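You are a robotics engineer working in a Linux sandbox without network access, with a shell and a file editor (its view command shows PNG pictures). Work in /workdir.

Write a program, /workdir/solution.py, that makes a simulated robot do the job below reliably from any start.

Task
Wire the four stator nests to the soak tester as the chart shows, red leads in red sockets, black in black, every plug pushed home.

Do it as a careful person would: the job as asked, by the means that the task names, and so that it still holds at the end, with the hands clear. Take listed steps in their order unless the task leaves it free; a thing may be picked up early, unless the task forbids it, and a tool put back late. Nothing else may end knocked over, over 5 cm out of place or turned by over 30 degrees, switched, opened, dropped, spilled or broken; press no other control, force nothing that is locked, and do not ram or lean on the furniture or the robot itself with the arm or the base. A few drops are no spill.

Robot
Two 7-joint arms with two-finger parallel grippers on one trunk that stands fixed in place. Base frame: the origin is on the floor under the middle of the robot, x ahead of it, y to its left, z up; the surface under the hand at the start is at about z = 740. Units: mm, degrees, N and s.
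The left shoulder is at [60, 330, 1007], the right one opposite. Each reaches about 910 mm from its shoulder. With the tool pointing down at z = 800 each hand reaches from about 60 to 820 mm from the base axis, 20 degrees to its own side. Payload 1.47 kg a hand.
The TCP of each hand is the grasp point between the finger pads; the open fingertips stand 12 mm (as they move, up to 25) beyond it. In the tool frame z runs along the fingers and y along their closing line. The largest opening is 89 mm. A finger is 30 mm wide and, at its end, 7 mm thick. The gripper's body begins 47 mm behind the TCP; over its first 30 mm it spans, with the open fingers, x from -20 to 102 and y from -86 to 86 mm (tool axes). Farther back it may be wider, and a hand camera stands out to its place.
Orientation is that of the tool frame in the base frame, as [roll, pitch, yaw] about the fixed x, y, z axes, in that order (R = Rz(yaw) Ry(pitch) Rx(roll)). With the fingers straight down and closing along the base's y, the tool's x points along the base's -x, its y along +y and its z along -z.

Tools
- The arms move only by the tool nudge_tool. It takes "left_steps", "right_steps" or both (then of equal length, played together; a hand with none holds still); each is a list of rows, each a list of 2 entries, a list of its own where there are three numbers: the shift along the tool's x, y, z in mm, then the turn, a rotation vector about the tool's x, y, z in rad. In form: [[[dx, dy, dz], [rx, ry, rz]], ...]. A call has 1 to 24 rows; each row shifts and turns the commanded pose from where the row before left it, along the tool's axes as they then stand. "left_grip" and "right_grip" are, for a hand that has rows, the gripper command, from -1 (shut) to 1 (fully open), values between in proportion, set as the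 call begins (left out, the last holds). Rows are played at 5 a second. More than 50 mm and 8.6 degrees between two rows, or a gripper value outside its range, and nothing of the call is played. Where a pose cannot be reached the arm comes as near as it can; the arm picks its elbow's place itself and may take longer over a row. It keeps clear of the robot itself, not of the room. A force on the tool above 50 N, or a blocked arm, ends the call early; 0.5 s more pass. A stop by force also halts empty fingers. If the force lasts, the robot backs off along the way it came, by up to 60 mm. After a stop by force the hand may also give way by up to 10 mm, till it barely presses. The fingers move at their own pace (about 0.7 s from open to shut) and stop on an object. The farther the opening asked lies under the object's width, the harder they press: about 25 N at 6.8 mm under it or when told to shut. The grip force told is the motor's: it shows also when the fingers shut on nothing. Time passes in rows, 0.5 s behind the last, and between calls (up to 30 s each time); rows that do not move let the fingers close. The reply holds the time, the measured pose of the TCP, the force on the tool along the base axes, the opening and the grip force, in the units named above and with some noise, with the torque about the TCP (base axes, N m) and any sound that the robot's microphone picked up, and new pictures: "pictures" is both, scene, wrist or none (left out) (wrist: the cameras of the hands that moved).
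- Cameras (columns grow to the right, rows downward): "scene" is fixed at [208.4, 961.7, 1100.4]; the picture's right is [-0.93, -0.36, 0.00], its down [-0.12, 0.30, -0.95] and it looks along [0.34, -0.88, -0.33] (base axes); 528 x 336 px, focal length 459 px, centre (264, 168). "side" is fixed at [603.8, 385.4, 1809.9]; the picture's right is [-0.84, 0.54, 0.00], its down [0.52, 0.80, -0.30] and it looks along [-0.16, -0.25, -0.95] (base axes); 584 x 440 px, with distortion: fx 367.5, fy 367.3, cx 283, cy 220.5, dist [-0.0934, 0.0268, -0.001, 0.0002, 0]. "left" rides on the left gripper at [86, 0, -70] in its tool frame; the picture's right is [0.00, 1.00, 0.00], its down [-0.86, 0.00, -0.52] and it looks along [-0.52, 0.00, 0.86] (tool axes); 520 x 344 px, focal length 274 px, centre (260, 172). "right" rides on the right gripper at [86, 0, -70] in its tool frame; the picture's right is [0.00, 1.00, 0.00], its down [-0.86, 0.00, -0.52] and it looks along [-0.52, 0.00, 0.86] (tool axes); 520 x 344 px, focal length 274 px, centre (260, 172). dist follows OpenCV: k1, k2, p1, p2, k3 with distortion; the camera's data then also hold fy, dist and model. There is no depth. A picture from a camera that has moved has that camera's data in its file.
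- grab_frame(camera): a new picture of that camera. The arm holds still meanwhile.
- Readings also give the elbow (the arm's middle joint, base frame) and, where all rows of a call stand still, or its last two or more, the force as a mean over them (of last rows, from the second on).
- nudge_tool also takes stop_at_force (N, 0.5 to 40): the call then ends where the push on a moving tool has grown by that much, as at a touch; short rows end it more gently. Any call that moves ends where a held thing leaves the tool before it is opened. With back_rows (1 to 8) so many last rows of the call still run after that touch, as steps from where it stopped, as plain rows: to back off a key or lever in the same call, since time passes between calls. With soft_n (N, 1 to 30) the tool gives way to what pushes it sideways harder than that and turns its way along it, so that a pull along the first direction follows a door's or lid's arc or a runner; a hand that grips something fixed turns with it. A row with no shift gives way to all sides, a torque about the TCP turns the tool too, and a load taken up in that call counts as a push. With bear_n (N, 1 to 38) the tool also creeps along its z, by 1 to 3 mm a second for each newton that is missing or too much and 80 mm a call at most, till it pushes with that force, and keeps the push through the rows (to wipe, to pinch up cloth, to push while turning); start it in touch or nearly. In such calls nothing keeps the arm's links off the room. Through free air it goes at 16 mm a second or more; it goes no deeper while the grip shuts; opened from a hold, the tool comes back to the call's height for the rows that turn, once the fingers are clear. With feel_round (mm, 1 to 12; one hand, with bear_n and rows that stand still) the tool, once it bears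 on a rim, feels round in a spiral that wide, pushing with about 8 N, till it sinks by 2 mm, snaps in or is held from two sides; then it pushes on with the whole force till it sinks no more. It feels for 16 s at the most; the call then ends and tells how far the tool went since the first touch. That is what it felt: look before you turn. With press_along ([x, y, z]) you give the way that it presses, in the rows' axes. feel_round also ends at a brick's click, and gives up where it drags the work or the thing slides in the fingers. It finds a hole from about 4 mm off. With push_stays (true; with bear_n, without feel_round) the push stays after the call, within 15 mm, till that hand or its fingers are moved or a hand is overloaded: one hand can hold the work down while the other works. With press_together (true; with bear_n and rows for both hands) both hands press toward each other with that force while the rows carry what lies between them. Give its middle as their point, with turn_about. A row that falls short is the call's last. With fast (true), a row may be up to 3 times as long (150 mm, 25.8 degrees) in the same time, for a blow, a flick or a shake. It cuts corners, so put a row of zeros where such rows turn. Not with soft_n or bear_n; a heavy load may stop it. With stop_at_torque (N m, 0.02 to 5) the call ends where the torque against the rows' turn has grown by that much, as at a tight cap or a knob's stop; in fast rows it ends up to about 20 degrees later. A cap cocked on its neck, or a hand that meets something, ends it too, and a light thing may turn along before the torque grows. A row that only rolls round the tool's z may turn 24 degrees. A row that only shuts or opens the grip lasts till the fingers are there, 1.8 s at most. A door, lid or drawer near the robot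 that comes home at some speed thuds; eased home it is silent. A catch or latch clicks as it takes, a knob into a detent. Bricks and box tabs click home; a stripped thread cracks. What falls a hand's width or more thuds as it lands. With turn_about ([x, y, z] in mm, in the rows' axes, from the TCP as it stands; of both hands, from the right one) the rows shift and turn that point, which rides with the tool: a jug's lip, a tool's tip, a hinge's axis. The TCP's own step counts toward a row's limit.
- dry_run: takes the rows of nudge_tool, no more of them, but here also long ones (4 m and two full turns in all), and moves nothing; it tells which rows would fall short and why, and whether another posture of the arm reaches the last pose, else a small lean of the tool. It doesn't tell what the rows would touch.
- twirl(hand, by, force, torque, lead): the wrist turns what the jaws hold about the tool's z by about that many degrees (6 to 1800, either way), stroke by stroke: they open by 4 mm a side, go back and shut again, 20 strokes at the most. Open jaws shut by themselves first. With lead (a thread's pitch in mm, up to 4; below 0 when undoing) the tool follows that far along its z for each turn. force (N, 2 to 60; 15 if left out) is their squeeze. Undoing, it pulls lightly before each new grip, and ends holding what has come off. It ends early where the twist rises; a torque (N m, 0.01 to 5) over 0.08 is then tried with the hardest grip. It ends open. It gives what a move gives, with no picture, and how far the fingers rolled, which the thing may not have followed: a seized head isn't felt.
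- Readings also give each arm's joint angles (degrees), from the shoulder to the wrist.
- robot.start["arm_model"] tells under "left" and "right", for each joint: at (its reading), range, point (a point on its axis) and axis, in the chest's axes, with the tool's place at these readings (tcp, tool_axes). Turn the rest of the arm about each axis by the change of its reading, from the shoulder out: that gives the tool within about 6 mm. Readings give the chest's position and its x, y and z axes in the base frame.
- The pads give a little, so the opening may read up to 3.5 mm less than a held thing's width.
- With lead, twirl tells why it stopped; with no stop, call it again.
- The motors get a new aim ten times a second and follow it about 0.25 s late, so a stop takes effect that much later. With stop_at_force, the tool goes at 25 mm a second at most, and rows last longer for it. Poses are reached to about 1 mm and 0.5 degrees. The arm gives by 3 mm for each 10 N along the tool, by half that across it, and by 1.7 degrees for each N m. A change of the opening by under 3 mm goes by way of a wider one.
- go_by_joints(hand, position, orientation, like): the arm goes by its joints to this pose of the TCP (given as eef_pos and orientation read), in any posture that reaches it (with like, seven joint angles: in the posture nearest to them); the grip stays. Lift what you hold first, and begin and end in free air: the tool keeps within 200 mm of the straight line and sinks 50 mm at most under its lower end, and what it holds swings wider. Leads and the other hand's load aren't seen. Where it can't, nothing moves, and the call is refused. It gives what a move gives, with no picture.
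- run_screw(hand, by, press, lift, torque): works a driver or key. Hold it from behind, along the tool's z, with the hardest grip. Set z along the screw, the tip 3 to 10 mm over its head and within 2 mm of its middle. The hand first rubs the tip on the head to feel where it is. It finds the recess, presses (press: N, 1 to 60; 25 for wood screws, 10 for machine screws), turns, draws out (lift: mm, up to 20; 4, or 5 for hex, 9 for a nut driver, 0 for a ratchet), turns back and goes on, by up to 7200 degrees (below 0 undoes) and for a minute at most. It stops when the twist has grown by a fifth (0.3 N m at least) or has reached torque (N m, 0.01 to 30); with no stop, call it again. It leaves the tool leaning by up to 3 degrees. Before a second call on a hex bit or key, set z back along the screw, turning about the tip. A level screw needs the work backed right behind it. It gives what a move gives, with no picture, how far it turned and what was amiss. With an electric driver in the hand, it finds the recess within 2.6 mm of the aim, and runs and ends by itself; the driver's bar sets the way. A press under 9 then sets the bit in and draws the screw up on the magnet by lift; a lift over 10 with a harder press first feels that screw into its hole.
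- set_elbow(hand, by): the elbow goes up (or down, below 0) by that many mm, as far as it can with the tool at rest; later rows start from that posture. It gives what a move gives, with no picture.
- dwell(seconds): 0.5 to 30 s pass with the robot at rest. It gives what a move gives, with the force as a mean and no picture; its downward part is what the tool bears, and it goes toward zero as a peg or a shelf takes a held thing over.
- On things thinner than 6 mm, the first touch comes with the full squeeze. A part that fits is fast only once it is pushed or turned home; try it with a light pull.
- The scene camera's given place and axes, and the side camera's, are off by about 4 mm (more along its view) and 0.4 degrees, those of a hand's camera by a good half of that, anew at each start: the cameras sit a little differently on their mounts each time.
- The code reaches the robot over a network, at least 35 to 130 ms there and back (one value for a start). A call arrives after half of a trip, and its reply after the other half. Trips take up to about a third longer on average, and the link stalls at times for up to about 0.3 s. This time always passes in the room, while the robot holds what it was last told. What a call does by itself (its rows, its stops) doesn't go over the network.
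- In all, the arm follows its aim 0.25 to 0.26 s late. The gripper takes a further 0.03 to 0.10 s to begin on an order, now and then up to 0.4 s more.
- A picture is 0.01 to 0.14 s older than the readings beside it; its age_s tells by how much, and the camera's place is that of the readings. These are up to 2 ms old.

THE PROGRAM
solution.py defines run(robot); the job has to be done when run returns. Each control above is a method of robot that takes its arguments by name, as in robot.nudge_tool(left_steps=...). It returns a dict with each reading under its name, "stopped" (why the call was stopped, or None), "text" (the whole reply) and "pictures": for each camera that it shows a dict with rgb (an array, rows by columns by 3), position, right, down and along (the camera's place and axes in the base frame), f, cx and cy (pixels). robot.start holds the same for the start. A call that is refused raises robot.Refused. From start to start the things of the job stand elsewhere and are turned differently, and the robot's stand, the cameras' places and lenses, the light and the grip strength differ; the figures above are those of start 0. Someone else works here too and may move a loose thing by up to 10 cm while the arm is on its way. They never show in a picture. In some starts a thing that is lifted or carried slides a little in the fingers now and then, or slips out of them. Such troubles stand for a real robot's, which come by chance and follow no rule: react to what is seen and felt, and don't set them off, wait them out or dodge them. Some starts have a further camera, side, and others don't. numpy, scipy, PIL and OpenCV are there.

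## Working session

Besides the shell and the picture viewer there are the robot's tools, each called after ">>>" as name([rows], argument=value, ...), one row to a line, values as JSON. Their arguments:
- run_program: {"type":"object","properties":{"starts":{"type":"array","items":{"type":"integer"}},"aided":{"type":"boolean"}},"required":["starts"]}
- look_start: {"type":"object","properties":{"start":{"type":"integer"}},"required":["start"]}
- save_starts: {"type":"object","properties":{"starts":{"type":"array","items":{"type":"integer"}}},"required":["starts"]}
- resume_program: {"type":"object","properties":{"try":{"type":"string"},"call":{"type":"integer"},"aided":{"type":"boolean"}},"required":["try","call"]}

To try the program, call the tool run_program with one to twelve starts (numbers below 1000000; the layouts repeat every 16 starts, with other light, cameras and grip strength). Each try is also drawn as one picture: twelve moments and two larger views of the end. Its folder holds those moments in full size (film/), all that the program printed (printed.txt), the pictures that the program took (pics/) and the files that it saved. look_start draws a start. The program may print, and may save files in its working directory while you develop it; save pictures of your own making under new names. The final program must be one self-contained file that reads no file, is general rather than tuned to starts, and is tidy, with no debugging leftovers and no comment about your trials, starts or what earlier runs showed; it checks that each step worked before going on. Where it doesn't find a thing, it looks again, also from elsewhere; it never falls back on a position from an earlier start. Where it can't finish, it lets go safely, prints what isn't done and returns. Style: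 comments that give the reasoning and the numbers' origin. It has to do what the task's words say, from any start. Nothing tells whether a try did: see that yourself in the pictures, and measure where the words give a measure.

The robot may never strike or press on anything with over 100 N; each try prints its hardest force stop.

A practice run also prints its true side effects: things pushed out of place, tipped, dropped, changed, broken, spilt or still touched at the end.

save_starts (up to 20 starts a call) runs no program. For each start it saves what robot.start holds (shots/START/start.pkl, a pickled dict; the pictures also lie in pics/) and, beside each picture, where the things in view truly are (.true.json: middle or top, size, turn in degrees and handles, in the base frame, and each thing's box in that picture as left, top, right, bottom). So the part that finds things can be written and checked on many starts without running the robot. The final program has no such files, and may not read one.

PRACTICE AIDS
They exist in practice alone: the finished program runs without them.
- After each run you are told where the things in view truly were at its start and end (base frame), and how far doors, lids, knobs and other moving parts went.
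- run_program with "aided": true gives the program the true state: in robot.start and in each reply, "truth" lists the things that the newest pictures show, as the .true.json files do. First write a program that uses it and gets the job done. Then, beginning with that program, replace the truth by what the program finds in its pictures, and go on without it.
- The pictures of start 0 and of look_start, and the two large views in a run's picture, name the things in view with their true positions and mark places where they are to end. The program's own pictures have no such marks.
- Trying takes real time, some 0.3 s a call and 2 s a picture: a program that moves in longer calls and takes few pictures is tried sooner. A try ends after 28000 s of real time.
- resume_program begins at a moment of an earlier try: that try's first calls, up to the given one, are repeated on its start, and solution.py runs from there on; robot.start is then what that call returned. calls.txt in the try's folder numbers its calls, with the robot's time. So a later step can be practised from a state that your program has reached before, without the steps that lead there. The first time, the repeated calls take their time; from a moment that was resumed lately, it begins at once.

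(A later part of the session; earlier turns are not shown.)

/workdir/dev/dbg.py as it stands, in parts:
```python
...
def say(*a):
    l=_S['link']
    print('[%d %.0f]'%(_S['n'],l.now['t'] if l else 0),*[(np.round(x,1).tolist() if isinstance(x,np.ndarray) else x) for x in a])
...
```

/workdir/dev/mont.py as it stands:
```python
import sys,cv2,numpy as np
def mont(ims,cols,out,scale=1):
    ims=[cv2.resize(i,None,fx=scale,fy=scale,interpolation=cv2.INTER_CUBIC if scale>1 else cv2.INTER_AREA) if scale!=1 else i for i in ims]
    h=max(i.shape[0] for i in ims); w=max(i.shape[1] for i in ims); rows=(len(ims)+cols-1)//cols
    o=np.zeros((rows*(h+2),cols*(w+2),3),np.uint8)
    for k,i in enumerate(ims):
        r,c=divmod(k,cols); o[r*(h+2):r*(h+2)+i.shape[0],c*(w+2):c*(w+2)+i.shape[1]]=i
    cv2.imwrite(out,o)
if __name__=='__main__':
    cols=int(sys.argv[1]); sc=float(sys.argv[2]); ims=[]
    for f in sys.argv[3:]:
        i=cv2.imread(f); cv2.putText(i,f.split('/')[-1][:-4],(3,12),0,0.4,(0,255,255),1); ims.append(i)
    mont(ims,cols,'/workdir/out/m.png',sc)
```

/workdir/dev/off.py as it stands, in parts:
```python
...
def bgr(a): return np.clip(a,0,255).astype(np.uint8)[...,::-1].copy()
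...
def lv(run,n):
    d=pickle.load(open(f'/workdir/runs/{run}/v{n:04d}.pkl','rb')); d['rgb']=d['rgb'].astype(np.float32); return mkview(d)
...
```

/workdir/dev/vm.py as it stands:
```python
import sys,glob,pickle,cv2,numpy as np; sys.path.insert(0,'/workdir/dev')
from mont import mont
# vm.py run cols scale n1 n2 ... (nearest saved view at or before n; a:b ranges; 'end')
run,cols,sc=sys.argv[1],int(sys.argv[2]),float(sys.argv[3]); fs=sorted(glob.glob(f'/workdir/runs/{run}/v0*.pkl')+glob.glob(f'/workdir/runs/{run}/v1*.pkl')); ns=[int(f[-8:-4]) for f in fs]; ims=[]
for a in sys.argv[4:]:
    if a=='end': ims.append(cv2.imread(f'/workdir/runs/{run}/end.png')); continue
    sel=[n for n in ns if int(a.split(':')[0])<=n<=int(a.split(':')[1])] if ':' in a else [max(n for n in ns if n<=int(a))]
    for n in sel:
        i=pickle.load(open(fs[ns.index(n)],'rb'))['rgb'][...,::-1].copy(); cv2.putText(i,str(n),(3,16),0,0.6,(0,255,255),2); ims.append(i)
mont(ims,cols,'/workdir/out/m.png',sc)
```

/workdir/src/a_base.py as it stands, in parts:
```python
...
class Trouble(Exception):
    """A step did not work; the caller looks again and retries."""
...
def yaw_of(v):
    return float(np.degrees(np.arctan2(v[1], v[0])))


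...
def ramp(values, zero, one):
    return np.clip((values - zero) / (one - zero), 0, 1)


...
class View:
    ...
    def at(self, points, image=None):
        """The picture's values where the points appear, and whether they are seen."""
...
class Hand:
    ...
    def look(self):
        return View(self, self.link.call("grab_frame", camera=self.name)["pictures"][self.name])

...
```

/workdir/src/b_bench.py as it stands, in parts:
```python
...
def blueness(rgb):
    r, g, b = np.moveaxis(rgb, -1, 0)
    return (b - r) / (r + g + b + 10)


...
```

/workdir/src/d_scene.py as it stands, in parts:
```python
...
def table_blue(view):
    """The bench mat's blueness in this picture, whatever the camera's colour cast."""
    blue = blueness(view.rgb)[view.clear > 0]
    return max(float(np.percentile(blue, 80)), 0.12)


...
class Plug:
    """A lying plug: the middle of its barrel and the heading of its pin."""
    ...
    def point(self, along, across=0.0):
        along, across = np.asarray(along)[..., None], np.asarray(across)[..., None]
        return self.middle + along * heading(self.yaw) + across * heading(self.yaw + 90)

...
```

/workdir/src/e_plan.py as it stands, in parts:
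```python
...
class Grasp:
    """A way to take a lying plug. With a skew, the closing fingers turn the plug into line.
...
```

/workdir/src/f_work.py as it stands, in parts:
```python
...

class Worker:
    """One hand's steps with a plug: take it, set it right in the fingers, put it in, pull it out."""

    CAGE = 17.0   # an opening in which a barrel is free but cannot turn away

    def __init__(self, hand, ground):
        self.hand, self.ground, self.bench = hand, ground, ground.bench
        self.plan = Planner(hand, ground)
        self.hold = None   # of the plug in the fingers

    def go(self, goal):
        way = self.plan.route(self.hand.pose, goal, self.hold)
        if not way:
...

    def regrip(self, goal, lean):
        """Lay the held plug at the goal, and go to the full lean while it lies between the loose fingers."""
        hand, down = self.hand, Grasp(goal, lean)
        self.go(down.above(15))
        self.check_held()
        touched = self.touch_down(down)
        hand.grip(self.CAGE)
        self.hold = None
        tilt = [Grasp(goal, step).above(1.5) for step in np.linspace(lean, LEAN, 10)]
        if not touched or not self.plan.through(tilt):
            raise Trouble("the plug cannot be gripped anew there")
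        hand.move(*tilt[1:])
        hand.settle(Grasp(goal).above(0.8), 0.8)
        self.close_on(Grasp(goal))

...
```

```bash
cd /workdir && cat dev/dbg.py dev/off.py dev/t14.py dev/build.sh; cat src/b_bench.py src/c_chart.py; ls; ls tries 2>/dev/null | tail; sed -n '/def slip/,/return/p' old/src_v2/f_work.py
```

```text
# ---- development only
import pickle as _pk, time as _tm
_S={'n':0,'link':None,'t0':_tm.time(),'cpu':_tm.process_time()}
RESUME=None
def say(*a):
    l=_S['link']
    print('[%d %.0f]'%(_S['n'],l.now['t'] if l else 0),*[(np.round(x,1).tolist() if isinstance(x,np.ndarray) else x) for x in a])
def _vd(v):
    d=dict(v.__dict__); d['rgb']=d['rgb'].astype(np.uint8); return d
_call=Link.call
def _c(self,control,**k):
    _S['link']=self; _S['n']+=1
    r=_call(self,control,**k)
    t=r.get('text','')
    with open('log.txt','a') as f:
        if control=='dry_run': f.write('%d dry %s\n'%(_S['n'],'ok' if 'fall short' not in t else t[:300].replace('\n',' | ')))
        elif control!='grab_frame':
            h='right' if ('right_steps' in k or k.get('hand')=='right') else 'left'
            f.write('%d %.1f %s %s n=%d %s %s F%s w%s J%s %s\n'%(_S['n'],r['t'],control[:5],h[0],len(k.get(h+'_steps',[])),r[h+'_eef_pos'],r[h+'_orientation'],r[h+'_ft_force'],r[h+'_grip_width'],np.round(r[h+'_joint angles']).astype(int).tolist(),' | '.join(l for l in t.split('\n') if 'heard' in l or 'stopped' in l or 'reach' in l)))
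    if control!='dry_run':
        for l in t.split('\n'):
            if ('heard' in l and l.strip()!='heard: snap') or 'out of reach' in l: say('!!',l[:200])
    return r
Link.call=_c
_look=Hand.look
def _l(self):
    v=_look(self); v.n=_S['n']; v.who=self.name; _pk.dump(_vd(v),open('v%04d.pkl'%_S['n'],'wb')); return v
Hand.look=_l
_hi=Hand.__init__
def _h(self,link,name):
    _hi(self,link,name); _S.setdefault('hands',{}).setdefault(name,self)
Hand.__init__=_h
_step=Side.step
def _s(self,*a):
    g=self.ground; b=g.bench; _S['bench']=b
    pl=lambda L:[(p.colour,p.middle,p.yaw) for p in L]
    st=dict(bench=b.__dict__,things=g.things.astype(np.int16),table=g.table,standing=set(g.standing),links=list(self.links),begun=self.begun,laid=self.laid,popped=self.hand.link.popped,hand=self.hand.name,err=self.hand.camera_error.copy(),errs={k:h.camera_error.copy() for k,h in _S['hands'].items()},resting=pl(self.resting),grasps=[(pl([q.plug])[0],q.lean,q.skew) for q in self.tried_grasps],stances=self.tried_stances,landings=self.tried_landings,now={k:v for k,v in self.hand.link.now.items() if k not in('pictures','truth')})
    _pk.dump(st,open('s%04d.pkl'%_S['n'],'wb'))
    return _step(self,*a)
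Side.step=_s
def _load(robot,run_,n):
    st=_pk.load(open('/workdir/runs/%s/s%04d.pkl'%(run_,n),'rb')); _S['n']=n
    link=Link(robot); link.now={**st['now'],**link.now}; _S['link']=link
    hs={k:Hand(link,k) for k in('left','right')}
    for k in hs: hs[k].camera_error[:]=st['errs'][k]
    b=Bench.__new__(Bench); b.__dict__.update(st['bench']); g=Ground(b); g.things=st['things'].astype(float); g.table=st['table']; g.standing=st['standing']; g._update()
    s=Side(hs[st['hand']],g,st['links']); s.begun=st['begun']; s.laid=st['laid']; s.tried_stances=st['stances']; s.tried_landings=st['landings']; s.resting=[Plug(*p) for p in st['resting']]; s.tried_grasps=[Grasp(Plug(*p),a,b) for p,a,b in st['grasps']]
    _S['bench']=b
    return s
_run=run
def run(robot):
    try:
        if RESUME: RESUME[2](_load(robot,*RESUME[:2]))
        else: _run(robot)
    finally:
        try:
            h=_S['hands']['left']; b=_S['bench']; h.park(); _S['hands']['right'].park()
            T=[]; ims=[]
            for y in (150,-20):
                v=h.look_from(b.point(-120,y,330),180,12); ims.append(v.rgb[::-1,::-1,::-1].astype(np.uint8)); T+=h.link.now.get('truth') or []
            cv2.imwrite('end.png',np.hstack(ims))
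            if T:
                P=[t for t in T if t['name'].endswith(' plug')]; out=''
                for r in (1,0):
                    for c in range(8):
                        q=[t for t in P if np.hypot(*(np.array(t['centre'][:2])-b.sockets[r,c][:2]))<5]
                        out+=' '+(q[0]['name'][0]+'%d'%(q[0]['centre'][2]-782) if q else '--')
                    out+=' |'
                print('TRUTH',out)
            h.park()
        except Exception as e: print('end',e)
        print('real %.0f s, cpu %.0f'%(_tm.time()-_S['t0'],_tm.process_time()-_S['cpu']))
import sys,glob,pickle,time; sys.path.insert(0,'/workdir/dev')
exec(''.join(open(f).read() for f in sorted(glob.glob('/workdir/src/*.py'))),globals())
from mont import mont
class _R:
    def __init__(s,n=0): s.start=pickle.load(open(f'/workdir/shots/{n}/start.pkl','rb'))
def mkhands(n=0):
    link=Link(_R(n)); return [Hand(link,'left'),Hand(link,'right')]
def mkview(d):
    v=View.__new__(View); v.__dict__.update(d); return v
def bgr(a): return np.clip(a,0,255).astype(np.uint8)[...,::-1].copy()
def top(a): return a[::-1,::-1].copy()
np.set_printoptions(suppress=True,precision=2,linewidth=200)
def loadviews(run):
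    D=pickle.load(open(f'/workdir/runs/{run}/views.pkl','rb'))
    return {k:(mkview(v) if isinstance(v,dict) else [(n,mkview(w)) for n,w in v] if k=='cal' else v) for k,v in D.items()}
def drawsurvey(S,plugs=(),maps=None):
    m=S.mean if maps is None else maps
    im=np.dstack([m[1]*255,m[1]*255,np.maximum(m[0],m[1])*255]); im[~S.seen]=(70,40,0)
    im=np.ascontiguousarray(im.astype(np.uint8)); px=lambda p:tuple(int(round(q)) for q in ((p[:2]-S.grid.low)/S.grid.cell)[::-1])
    for p in plugs:
        cv2.arrowedLine(im,px(p.middle),px(p.point(30)),(0,255,0),1)
        if p.cord is not None:
            for q in p.cord: cv2.circle(im,px(q),0,(0,255,0),-1)
    im=top(im); H,W=im.shape[:2]
    for n,p in enumerate(plugs):
        x,y=px(p.point(35)); cv2.putText(im,f'{n}:{p.score:.2f}',(W-x,H-y),0,0.4,(0,255,255),1)
    return im
def say(*a): print(*[(np.round(x,1).tolist() if isinstance(x,np.ndarray) else x) for x in a])
def lv(run,n):
    d=pickle.load(open(f'/workdir/runs/{run}/v{n:04d}.pkl','rb')); d['rgb']=d['rgb'].astype(np.float32); return mkview(d)
def vns(run): return sorted(int(f[-8:-4]) for f in glob.glob(f'/workdir/runs/{run}/v[0-9]*.pkl'))
def sns(run): return sorted(int(f[-8:-4]) for f in glob.glob(f'/workdir/runs/{run}/s[0-9]*.pkl'))
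def state(run,n):
    n=max(k for k in sns(run) if k<=n); st=pickle.load(open(f'/workdir/runs/{run}/s{n:04d}.pkl','rb'))
    b=Bench.__new__(Bench); b.__dict__.update(st['bench']); g=Ground(b); g.things=st['things'].astype(float); g.table=st['table']; g.standing=st['standing']; g._update()
    class R: start=st['now']
    h=Hand(Link(R),st['hand']); h.camera_error[:]=st['err']; h.can_follow=lambda w:True
    s=Side(h,g,st['links']); s.begun=st.get('begun',st.get('open')); s.laid=st.get('laid'); s.resting=[Plug(*p) for p in st['resting']]; s.n=n; s.st=st
    return s
exec(open('/workdir/dev/off.py').read())
import re
def cases(runs):
    for run in runs:
        for l in open(f'/workdir/runs/{run}/printed.txt'):
            m=re.match(r'\[(\d+) \d+\] slip (\S+) (\S+)',l)
            if m: yield run,int(m[1]),float(m[2]),float(m[3])
hold=Grasp(Plug(0,[0,0,6.],0)).hold
def strip(v,along,across):
    tip=v.tcp+v.tool@hold.tip; tip[2]=746.0
    return v.at(Plug(None,tip,yaw_of(v.tool[:,1])+90).point(along[:,None],across))[0]
def newslip(rgb,along,across):
    blue=-np.log(rgb[...,:2].min(2)+10); step=along[1]-along[0]
    best=None
    for off in np.arange(-1.5,1.6,0.5):
        d=np.abs(across-off)
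        prof=blue[:,(d>3.5)&(d<5.5)].mean(1)-blue[:,d<1.3].mean(1)
        pat=np.repeat([0.,1,0],[24,48,24]); pat-=pat.mean(); pat/=np.linalg.norm(pat)
        w=np.lib.stride_tricks.sliding_window_view(prof,len(pat))
        sc=w@pat; i=sc.argmax(); c=sc[i]/np.linalg.norm(w[i]-w[i].mean())
        if best is None or sc[i]>best[0]: best=(sc[i],along[i+72],c,off)
    return best
if __name__=='__main__':
    ims=[]; along,across=np.arange(-32,20,0.25),np.arange(-8,8.1,0.25)
    for run,n,s,mf in cases(sys.argv[1:]):
        v=lv(run,n); rgb=strip(v,along,across); b=newslip(rgb,along,across)
        im=bgr(255*(rgb/255)**0.6)[::-1].copy()
        for val,c,x in((s,(0,255,255),0),(b[1],(0,255,0),50)):
            y=int((along[-1]-val)*4); cv2.line(im,(x,y),(x+15,y),c,1)
        im=np.vstack([im,np.zeros((42,im.shape[1],3),np.uint8)])
        for k,t in enumerate((str(n),'%.1f %.1f'%(s,b[1]),'%.1f %.2f'%(b[0],b[2]))): cv2.putText(im,t,(0,220+13*k),0,0.36,(0,255,255),1)
        ims.append(im)
    mont(ims,22,'/workdir/out/m.png',1)
#!/bin/sh
cd /workdir && cat src/*.py dev/dbg.py > solution.py && python3 -c "import ast;ast.parse(open('solution.py').read())"


# ------------------------------------------------------------ the two boxes

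def redness(rgb):
    """0 to 1; by chroma, so that shade and exposure do not matter."""
    r, g, b = np.moveaxis(rgb, -1, 0)
    return np.clip(((r - np.maximum(g, b)) / (r + g + b + 20) + 0.02) / 0.2, 0, 1)


def blueness(rgb):
    r, g, b = np.moveaxis(rgb, -1, 0)
    return (b - r) / (r + g + b + 10)


def socket_lattice(x, y, z, yaw, gap=ROW_GAP, slip=0.0, pitch=PAIR_PITCH, width=PAIR_WIDTH):
    """Sockets [row, column]: row 0 is the tester's, 1 the nests'; columns run
    from the robot's left (1 and A) to its right, red in the even ones."""
    column = np.arange(8)
    along = (1.5 - column // 2) * pitch + (0.5 - column % 2) * width
    return np.array([[x, y, z] + row * gap * heading(yaw) + (along[:, None] + row * slip) * heading(yaw + 90)
                     for row in (-0.5, 0.5)])


def find_lattice(views):
    """Rough (x, y, yaw) of the sockets' middle from the red discs, or None."""
    grid = Grid([250, -500], [950, 500], 1.0)
    looks = [view.at(grid.points(BENCH_Z + BOX_HEIGHT)) for view in views]
    radius = np.hypot(*(np.indices((31, 31)) - 15))
    middle, surround = radius < 8, (radius > 12) & (radius < 15)
    pattern = middle / middle.sum() - 2 * surround / surround.sum()
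    score = np.max([cv2.filter2D(redness(rgb) * seen, -1, pattern) for rgb, seen in looks], axis=0)
    spots = grid.xy[(score > 0.45) & (score == ndimage.maximum_filter(score, 15))]
    best = (6.5, None)   # seven of the eight red sockets rule out a shift by one pair
    for spot, yaw in itertools.product(spots, np.arange(-20.0, 20.1, 1.0)):
        model = socket_lattice(0, 0, 0, yaw)[:, ::2, :2].reshape(-1, 2)
        for anchor in model:
            off = np.linalg.norm((model - anchor + spot)[:, None] - spots, axis=2).min(1)
            votes = (off < 9).sum() - np.minimum(off, 9).sum() / 200
            if votes > best[0]:
                best = (votes, (*(spot - anchor), yaw))
    return best[1]


def socket_pixel(view, guess, search):
    """Pixel of the socket's middle, from its white ring, or None if that is not whole."""
    grid = Grid.around(guess, 12 + search, 1 / 3)
    rgb, seen = view.at(grid.points(guess[2]))
    radius = np.hypot(*(np.indices((73, 73)) - 36)) / 3
    pattern = np.where(radius < SOCKET_RADIUS - 1, -1.0, radius < SOCKET_RADIUS + 0.5).astype(np.float32)
    _, match, _, (j, i) = cv2.minMaxLoc(cv2.matchTemplate(rgb[..., 1].copy(), pattern, cv2.TM_CCOEFF_NORMED))
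    if match < 0.3:
        return None
    middle = np.append(grid.xy[i + 36, j + 36], guess[2])
    spokes = np.array([heading(a) for a in np.arange(0, 360, 7.5)])
    radii = SOCKET_RADIUS + np.arange(-2.5, 2.5, 0.1)
    terms = np.c_[spokes[:, :2], np.ones(48), spokes[:, 0] * spokes[:, 1], spokes[:, 0] ** 2 - 0.5]
    for _ in range(2):   # fit an ellipse to the steepest rise of green on each spoke
        rgb, seen = view.at(middle + spokes[:, None] * radii[:, None])
        rise = ndimage.gaussian_filter1d(rgb[..., 1], 4, axis=1, order=1, mode="nearest")
        weight = np.maximum(rise - 0.5 * rise.max(1, keepdims=True), 0)
        if not seen.all() or (weight.sum(1) <= 0).any():
            return None
        edge = weight @ radii / weight.sum(1)
        fit = np.linalg.lstsq(terms, edge, rcond=None)[0]
        middle[:2] += fit[:2]
    return view.project(middle) if np.std(edge - terms @ fit) < 0.25 else None


def adjust(hands, views, lattice):
    """Fit the lattice and both cameras' mounts to the sockets in all views."""
    usual = np.array([ROW_GAP, 0.0, PAIR_PITCH, PAIR_WIDTH])
    for search in (9, 4):
        sockets = socket_lattice(*lattice).reshape(-1, 3)
        seen = []
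        for number, view in views:
            found = {i: socket_pixel(view, s, search) for i, s in enumerate(sockets)}
            found = {i: pixel for i, pixel in found.items() if pixel is not None}
            if len(found) >= 2:
                seen.append((number, view, list(found), np.array(list(found.values()))))
        if any(sum(s[0] == number for s in seen) < 3 for number in range(len(hands))):
            raise Trouble("the sockets are seen in too few pictures")

        def residuals(x):
            model, errors = socket_lattice(*x[:8]).reshape(-1, 3), x[8:].reshape(-1, 6)
            misses = [(view.project(model[which], errors[number]) - pixels).ravel()
                      for number, view, which, pixels in seen]
            # Weak priors: the mounts are off by about 2.5 mm and 0.3 degrees.
            priors = [(errors / np.repeat([5.0, 0.01], 3)).ravel(), (x[4:8] - usual) / 5]
            return np.concatenate(misses + priors)

        first = np.concatenate([lattice] + [hand.camera_error for hand in hands])
        fit = least_squares(residuals, first, loss="soft_l1", f_scale=0.7, x_scale="jac")
        lattice = fit.x[:8]
        for hand, error in zip(hands, fit.x[8:].reshape(-1, 6)):
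            hand.camera_error[:] = error
    if np.median(np.abs(fit.fun)) > 0.8:
        raise Trouble("the pictures of the sockets do not agree")
    return lattice


class Bench:
    """The two boxes, with axes along them: ahead from the tester to the nests, and left."""

    def __init__(self, lattice):
        self.sockets = socket_lattice(*lattice)
        self.middle = np.array(lattice[:3])
        self.top, self.floor = lattice[2], lattice[2] - BOX_HEIGHT
        self.ahead, self.left = heading(lattice[3]), heading(lattice[3] + 90)
        self.row = lattice[4] / 2                        # from the middle to either row
        self.end = 1.5 * lattice[6] + lattice[7] / 2     # ... and to the outer sockets

    def point(self, ahead, left, height=0.0):
        """A place given from the sockets' middle, its height from the bench."""
        return self.middle + ahead * self.ahead + left * self.left + (height - BOX_HEIGHT) * UP

    def local(self, points):
        d = np.asarray(points)[..., :2] - self.middle[:2]
        return d @ self.ahead[:2], d @ self.left[:2]

    def heights(self, points):
        """Of the boxes, their bolt lugs and the stators over the bench, as measured in pictures."""
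        ahead, left = self.local(points)
        tester, nests, out = ahead + self.row, ahead - self.row, np.abs(left) - self.end
        lugs = (out < 47) & ((np.abs(tester + 20) < 14) | (np.abs(nests - 61) < 14))
        boxes = (out < 25) & (((tester > -67) & (tester < 27)) | ((nests > -20) & (nests < 143)))
        stators = (out < 25) & (np.hypot(nests - 86, left % PAIR_PITCH - PAIR_PITCH / 2) < 47)
        return np.select([stators, boxes, lugs], [BOX_HEIGHT + 52, BOX_HEIGHT, 9.0], 0.0)


# ---------------------------------------------------------------- the chart

def read_chart(view):
    """The tester's port (0 to 3) for each of the nests A to D, or None.
    The chart joins an upper row of red dots, A to D, to a lower one, 1 to 4, by red lines."""
    red = redness(view.rgb).astype(np.float32)
    thick = cv2.morphologyEx((red > 0.5).astype(np.uint8) * view.clear, cv2.MORPH_OPEN, disc(2))
    _, _, boxes, middles = cv2.connectedComponentsWithStats(thick)
    green = view.rgb[..., 1].astype(np.uint8)
    paper = cv2.medianBlur(green, 25) > 0.6 * np.percentile(green, 90)
    dots = np.array([m for (_, _, w, h, _), m in zip(boxes[1:], middles[1:])
                     if max(w, h) < 20 and paper[int(m[1]), int(m[0])]])
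    if len(dots) != 8:
        return None
    rays = np.array([view.ray(dot) for dot in dots])
    order = np.argsort(-rays[:, 2] / rays[:, 0])
    nests, ports = (dots[row[np.argsort(-rays[row, 1] / rays[row, 0])]] for row in (order[:4], order[4:]))
    # A line is some 2 px wide and paler than a dot; black lines cross it here and there.
    tint = cv2.dilate(red - np.median(red), disc(1))
    share = np.linspace(0.1, 0.9, 60)[:, None]
    drawn = np.array([[np.mean(ndimage.map_coordinates(tint, (a + share * (b - a)).T[::-1], order=1) > 0.15)
                       for b in ports] for a in nests])
    rows, columns = linear_sum_assignment(-drawn)
    chosen = drawn[rows, columns]
    drawn[rows, columns] = 0
    return columns.tolist() if chosen.min() > max(0.6, drawn.max() + 0.15) else None
dev
old
out
pics
runs
shots
solution.py
src
start0
    def slip(self, grasp):
        """How much farther than meant the plug lies out of the fingers, from its outline on the mat."""
        view, (place, axes) = self.hand.look(), self.hand.pose
        tip = np.append((place + axes @ grasp.hold.tip)[:2], grasp.plug.middle[2])
        along, across = np.arange(-36, 24, 0.25), np.arange(-5.375, 5.5, 0.25)
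        rgb, _ = view.at(Plug(None, tip, grasp.yaw).point(along[:, None], across))
        width = ramp(blueness(rgb) / table_blue(view), 0.75, 0.35).sum(1) / 4
        # The barrel's rim, seen from behind, covers 2 mm of the pin. Other things can only add width.
        outline = np.repeat([11.0, 4.5, 0.0], [40, 48, 20])
        excess = np.lib.stride_tricks.sliding_window_view(width, len(outline)) - outline
        misfit = np.maximum(0.4 * excess, -excess).mean(1)
        say("slip", along[misfit.argmin() + 88], round(float(misfit.min()), 2), round(self.hand.opening, 1))
        if misfit.min() > 1.5:
            raise Trouble("the plug cannot be made out between the fingers")
        return along[misfit.argmin() + 88]
```

```bash
cd /workdir && ls runs | tail -20 && python3 dev/t14.py 014_start1 014_start9 && python3 -c "
from PIL import Image; print(Image.open('out/m.png').size)"
```

```text
007_start0
007_start1
007_start10
007_start14
007_start7
007_start9
008_start1
008_start14
008_start7
008_start9
009_start7
009_start9
010_start0
011_start7
012_start7
012_start9
013_start1
013_start9
014_start1
014_start9
(1474, 756)
```

View /workdir/out/m.png

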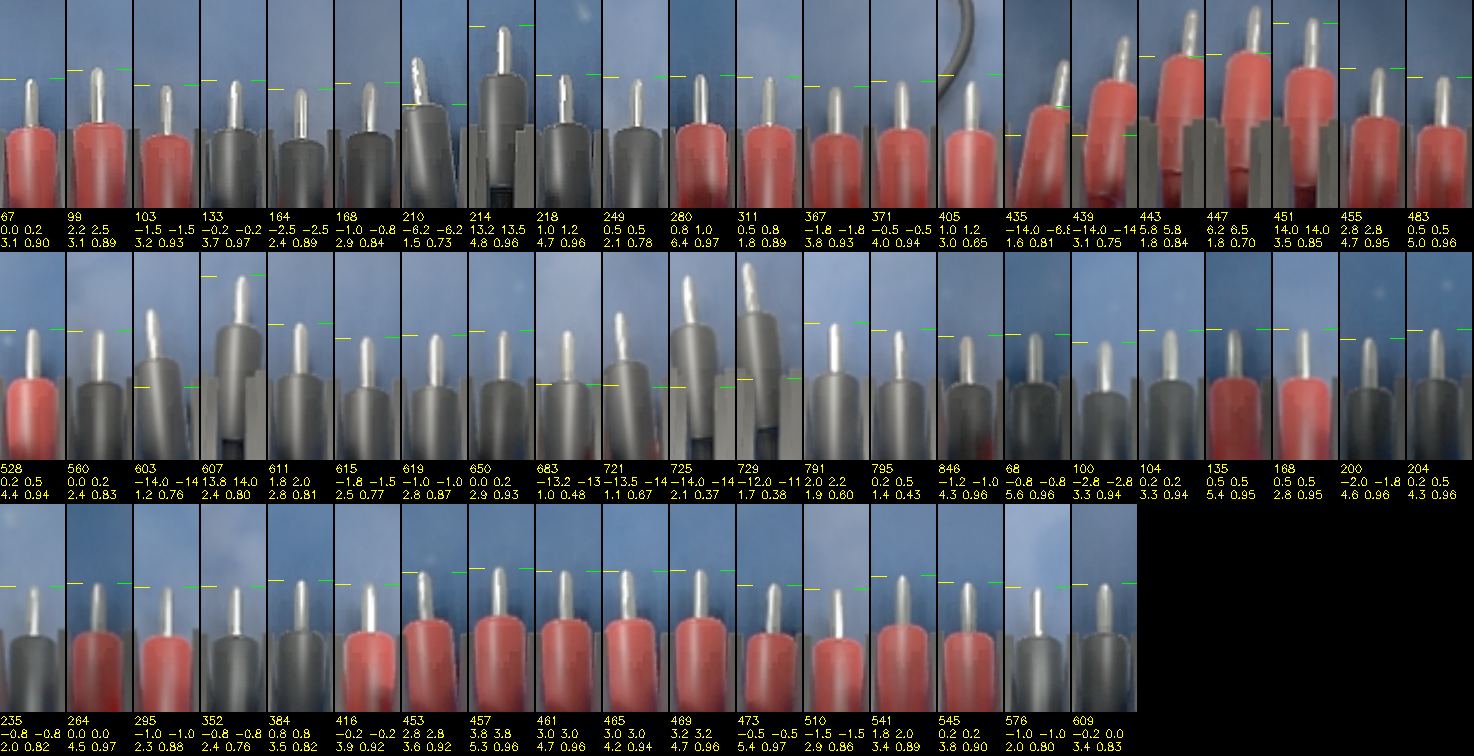

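```bash
cd /workdir && cat > dev/t17.py <<'EOF'
exec(open('/workdir/dev/off.py').read())
import re
def cases(runs):
    for run in runs:
        for l in open(f'/workdir/runs/{run}/printed.txt'):
            m=re.match(r'\[(\d+) \d+\] slip (\S+) (\S+)',l)
            if m: yield run,int(m[1]),float(m[2]),float(m[3])
hold=Grasp(Plug(0,[0,0,6.],0)).hold
def tip_pattern():
    along, across = np.mgrid[-18:4.1:0.25, -6:6.1:0.25]
    side = np.abs(across)
    pin, barrel = (along > -12) & (along < 0) & (side < 1.4), (along < -12.5) & (side < 5)
    beside, ahead = (along > -11.5) & (along < 0) & (side > 3.4), (along > 0.5) & (side < 1.4)
    pin, barrel, beside, ahead = (np.float32(part / part.sum()) for part in (pin, barrel, beside, ahead))
    return 0.25 * pin + 0.75 * barrel - 0.75 * beside - 0.25 * ahead, pin - 0.6 * beside - 0.4 * ahead
P=tip_pattern()
def newslip(v):
    tip=v.tcp+v.tool@hold.tip; tip[2]=746.0; yaw=yaw_of(v.tool[:,1])+90
    along, across = np.mgrid[-30:25:0.25, -12:12.1:0.25]
    found=[]
    for skew in (-12,-6,0,6,12):
        rgb,_=v.at(Plug(None,tip,yaw+skew).point(along,across))
        solid=ramp(blueness(rgb)/table_blue(v),0.75,0.35); pale=np.log(rgb[...,:2].min(2)+10)
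        m=[cv2.matchTemplate(np.float32(a),p,cv2.TM_CCORR) for a,p in zip((solid,pale),P)]
        _,best,_,(j,i)=cv2.minMaxLoc(m[0]+0.6*m[1])
        found.append((best,along[i+72,0],across[0,j+24],skew,m[0][i,j],m[1][i,j]))
    return max(found)
if __name__=='__main__':
    ims=[]; along,across=np.arange(-32,20,0.25),np.arange(-8,8.1,0.25); t=time.time(); k=0
    for run,n,s,mf in cases(sys.argv[1:]):
        v=lv(run,n); b=newslip(v); k+=1
        tip=v.tcp+v.tool@hold.tip; tip[2]=746.0
        rgb=v.at(Plug(None,tip,yaw_of(v.tool[:,1])+90).point(along[:,None],across))[0]
        im=bgr(255*(rgb/255)**0.6)[::-1].copy()
        for val,c,x in((s,(0,255,255),0),(b[1],(0,255,0),50)):
            y=int((along[-1]-val)*4); cv2.line(im,(x,y),(x+15,y),c,1)
        im=np.vstack([im,np.zeros((42,im.shape[1],3),np.uint8)])
        for kk,tx in enumerate(('%d %d'%(n,b[3]),'%.1f %.1f'%(s,b[1]),'%.2f %.2f'%(b[4],b[5]))): cv2.putText(im,tx,(0,220+13*kk),0,0.36,(0,255,255),1)
        ims.append(im)
    print(k,(time.time()-t)/k)
    mont(ims,22,'/workdir/out/m.png',1)
EOF
python3 dev/t17.py 014_start1 014_start9 013_start1 013_start9
```

```text
61 0.05660979083326996
```

View /workdir/out/m.png

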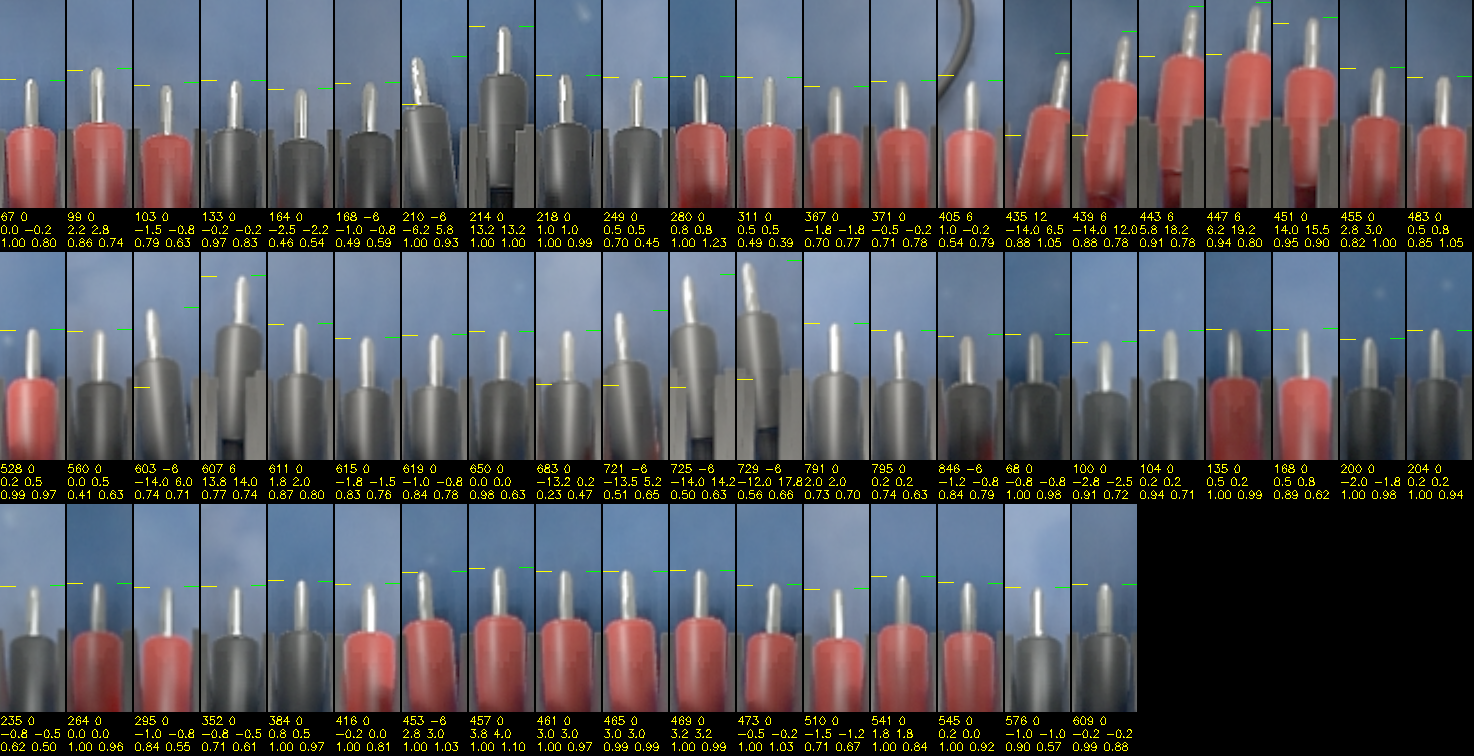

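```bash
cd /workdir && sed -i 's|solid=ramp(blueness(rgb)/table_blue(v),0.75,0.35)|blue=blueness(rgb); solid=ramp(blue/max(np.percentile(blue,70),0.08),0.75,0.35)|' dev/t17.py && python3 dev/t17.py 007_start0 007_start1 007_start10 007_start14 007_start7 008_start1 008_start14 2>&1 | tail -3;  python3 -c "
from PIL import Image; print(Image.open('out/m.png').size)"
```

```text
    print(k,(time.time()-t)/k)
            ~~~~~~~~~~~~~~~^~
ZeroDivisionError: float division by zero
(1474, 756)
```

```bash
cd /workdir && grep -c slip runs/*/printed.txt; grep slip runs/012_start9/printed.txt | head -3; grep slip runs/008_start9/printed.txt | head -3
```

```text
runs/002_start0/printed.txt:0
runs/003_start0/printed.txt:0
runs/004_start0/printed.txt:0
runs/005_start0/printed.txt:0
runs/006_start0/printed.txt:0
runs/007_start0/printed.txt:0
runs/007_start1/printed.txt:0
runs/007_start10/printed.txt:0
runs/007_start14/printed.txt:0
runs/007_start7/printed.txt:0
runs/007_start9/printed.txt:0
runs/008_start1/printed.txt:0
runs/008_start14/printed.txt:0
runs/008_start7/printed.txt:0
runs/008_start9/printed.txt:0
runs/009_start7/printed.txt:0
runs/009_start9/printed.txt:0
runs/010_start0/printed.txt:0
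runs/011_start7/printed.txt:0
runs/012_start7/printed.txt:28
runs/012_start9/printed.txt:15
runs/013_start1/printed.txt:0
runs/013_start9/printed.txt:0
runs/014_start1/printed.txt:37
runs/014_start9/printed.txt:24
[72 70] slip 0.0 0.19 12.2
[106 122] slip -2.25 0.23 12.6
[110 125] slip -0.25 0.19 12.0
```

```bash
cd /workdir && python3 dev/t17.py 012_start7 012_start9
```

```text
42 0.040205461638314385
```

View /workdir/out/m.png

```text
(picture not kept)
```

```bash
cd /workdir && python3 dev/pp.py 014_start1 780 860; sed -n '/^80[0-9] /p;/^81[0-6] /p' runs/014_start1/log.txt
```

```text
== 014_start1
781 TAKE [657,-336] -99 d244/44 s2 s0.25(c0.29) > black B 170 f805 [0.6,0.3,-12.1] False sweep f808 [-0.4,0.6,-15.2] False sweep f813 [-1.8,3.7,-12.5] False sweep
817 TROUBLE the plug does not snap home
836 TAKE [806,-212] 61 d233/56 s-1.25 > black B -180 f856 [0,-0.6,-14.7] ok sweep
all eight leads are wired
real 2148 s,cpu 94
800 1063.8 nudge r n=14 [697.7, 99.5, 865.1] [-179.7, 29.6, 170.1] F[1.0, -0.8, 0.3] w12.6 J[40, 56, -2, 58, -28, 50, -116] 
802 1065.0 nudge r n=3 [698.2, 102.5, 821.0] [179.7, 29.7, 169.8] F[0.6, 0.2, -0.6] w12.6 J[40, 59, -2, 59, -29, 46, -113] 
803 1068.0 nudge r n=12 [697.5, 99.3, 819.8] [-179.7, 29.5, 170.5] F[0.3, -0.9, 0.7] w12.6 J[40, 59, -2, 60, -29, 45, -114] 
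804 1069.0 nudge r n=2 [697.6, 100.1, 820.7] [179.7, 29.7, 169.8] F[-0.7, -0.4, -0.2] w12.6 J[40, 59, -2, 60, -29, 45, -113] 
805 1072.6 nudge r n=3 [698.0, 100.7, 805.6] [-179.4, 31.2, 169.5] F[-0.5, 0.0, 0.5] w12.2 J[41, 60, -3, 59, -31, 44, -110] stopped in row 3 (right hand): it sank and bears again, or is held from two sides; the commanded pose is now the measured one
807 1073.6 nudge r n=2 [698.0, 100.1, 822.5] [179.9, 29.9, 170.2] F[0.1, 0.2, 0.4] w12.2 J[40, 59, -2, 60, -30, 45, -113] 
808 1078.0 nudge r n=3 [697.0, 101.0, 802.5] [-178.5, 37.0, 170.2] F[0.2, 0.4, 0.8] w12.4 J[44, 60, -8, 64, -36, 40, -103] stopped in row 3 (right hand): it sank and bears again, or is held from two sides; the commanded pose is now the measured one
810 1079.0 nudge r n=1 [697.2, 101.1, 801.7] [-178.4, 37.0, 170.2] F[-0.2, 0.6, -0.1] w17.2 J[44, 60, -8, 64, -36, 40, -103] 
811 1080.0 nudge r n=2 [697.5, 101.5, 808.7] [-178.5, 37.0, 170.2] F[0.1, 0.7, 0.2] w17.2 J[44, 59, -8, 64, -36, 40, -104] 
812 1080.9 nudge r n=1 [697.5, 101.6, 808.8] [-178.5, 37.0, 170.2] F[0.0, -0.2, 0.5] w12.1 J[44, 59, -8, 64, -36, 40, -104] 
813 1098.0 nudge r n=3 [695.6, 104.1, 805.2] [-179.0, 38.0, 165.7] F[3.6, -3.6, 6.7] w12.1 J[46, 61, -9, 60, -36, 44, -99] 
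815 1099.2 nudge r n=3 [696.3, 100.4, 808.6] [179.9, 28.7, 170.0] F[7.2, 0.4, -4.7] w12.1 J[39, 60, 0, 59, -30, 45, -113] 
816 1101.4 nudge r n=8 [693.0, 103.6, 837.9] [179.8, 28.6, 170.1] F[-0.4, -0.5, -0.4] w12.5 J[39, 57, 1, 59, -30, 48, -114] 
```

```bash
cd /workdir && python3 - <<'EOF'
p='src/f_work.py'; s=open(p).read()
a=s.index('    def slip(self, grasp):'); b=s.index('    def regrip(')
s=s[:a]+'''    def slip(self, grasp):
        """How much farther than meant the plug lies out of the fingers, from where its tip is seen."""
        view, (place, axes) = self.hand.look(), self.hand.pose
        tip = np.append((place + axes @ grasp.hold.tip)[:2], grasp.plug.middle[2])
        along, across = np.mgrid[-30:25:0.25, -12:12.1:0.25]
        found = []
        for skew in (-12, -6, 0, 6, 12):   # a barrel gripped by its end sits askew
            rgb, _ = view.at(Plug(None, tip, grasp.yaw + skew).point(along, across))
            blue = blueness(rgb)
            solid = ramp(blue / max(np.percentile(blue, 70), 0.08), 0.75, 0.35)
            pale = 0.6 * np.log(rgb[..., :2].min(2) + 10)
            match = sum(cv2.matchTemplate(np.float32(values), weights, cv2.TM_CCORR)
                        for values, weights in zip((solid, pale), self.TIP_WEIGHTS))
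            _, best, _, (_, row) = cv2.minMaxLoc(match)
            found.append((best, along[row, 0] + 18))
        best, slip = max(found)
        say("slip", slip, round(float(best), 2), round(self.hand.opening, 1))
        if best < 0.6:   # a plug in clear view gives about 1.4
            raise Trouble("the plug cannot be made out between the fingers")
        return slip

'''+s[b:]
s=s.replace('''class Worker:
    """One hand's steps with a plug: take it, set it right in the fingers, put it in, pull it out."""

    CAGE = 17.0   # an opening in which a barrel is free but cannot turn away
''','''def tip_pattern():
    """Weights for a plug's front, in cells of 0.25 from 18 behind its tip: for what is not mat, and for
    what is pale. Seen from behind, 12 of the pin show; the barrel's rim hides the rest."""
    along, across = np.mgrid[-18:4.1:0.25, -6:6.1:0.25]
    side, bare = np.abs(across), (along > -12) & (along < 0)
    parts = bare & (side < 1.4), (along < -12.5) & (side < 5), bare & (side > 3.4), (along > 0.5) & (side < 1.4)
    pin, barrel, beside, ahead = (np.float32(part / part.sum()) for part in parts)
    return 0.75 * (barrel - beside) + 0.25 * (pin - ahead), pin - 0.6 * beside - 0.4 * ahead


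class Worker:
    """One hand's steps with a plug: take it, set it right in the fingers, put it in, pull it out."""

    CAGE = 17.0   # an opening in which a barrel is free but cannot turn away
    TIP_WEIGHTS = tip_pattern()
''')
open(p,'w').write(s)
EOF
python3 dev/vm.py 014_start1 2 1.4 801 806 809 814
```

```text
(no output)
```

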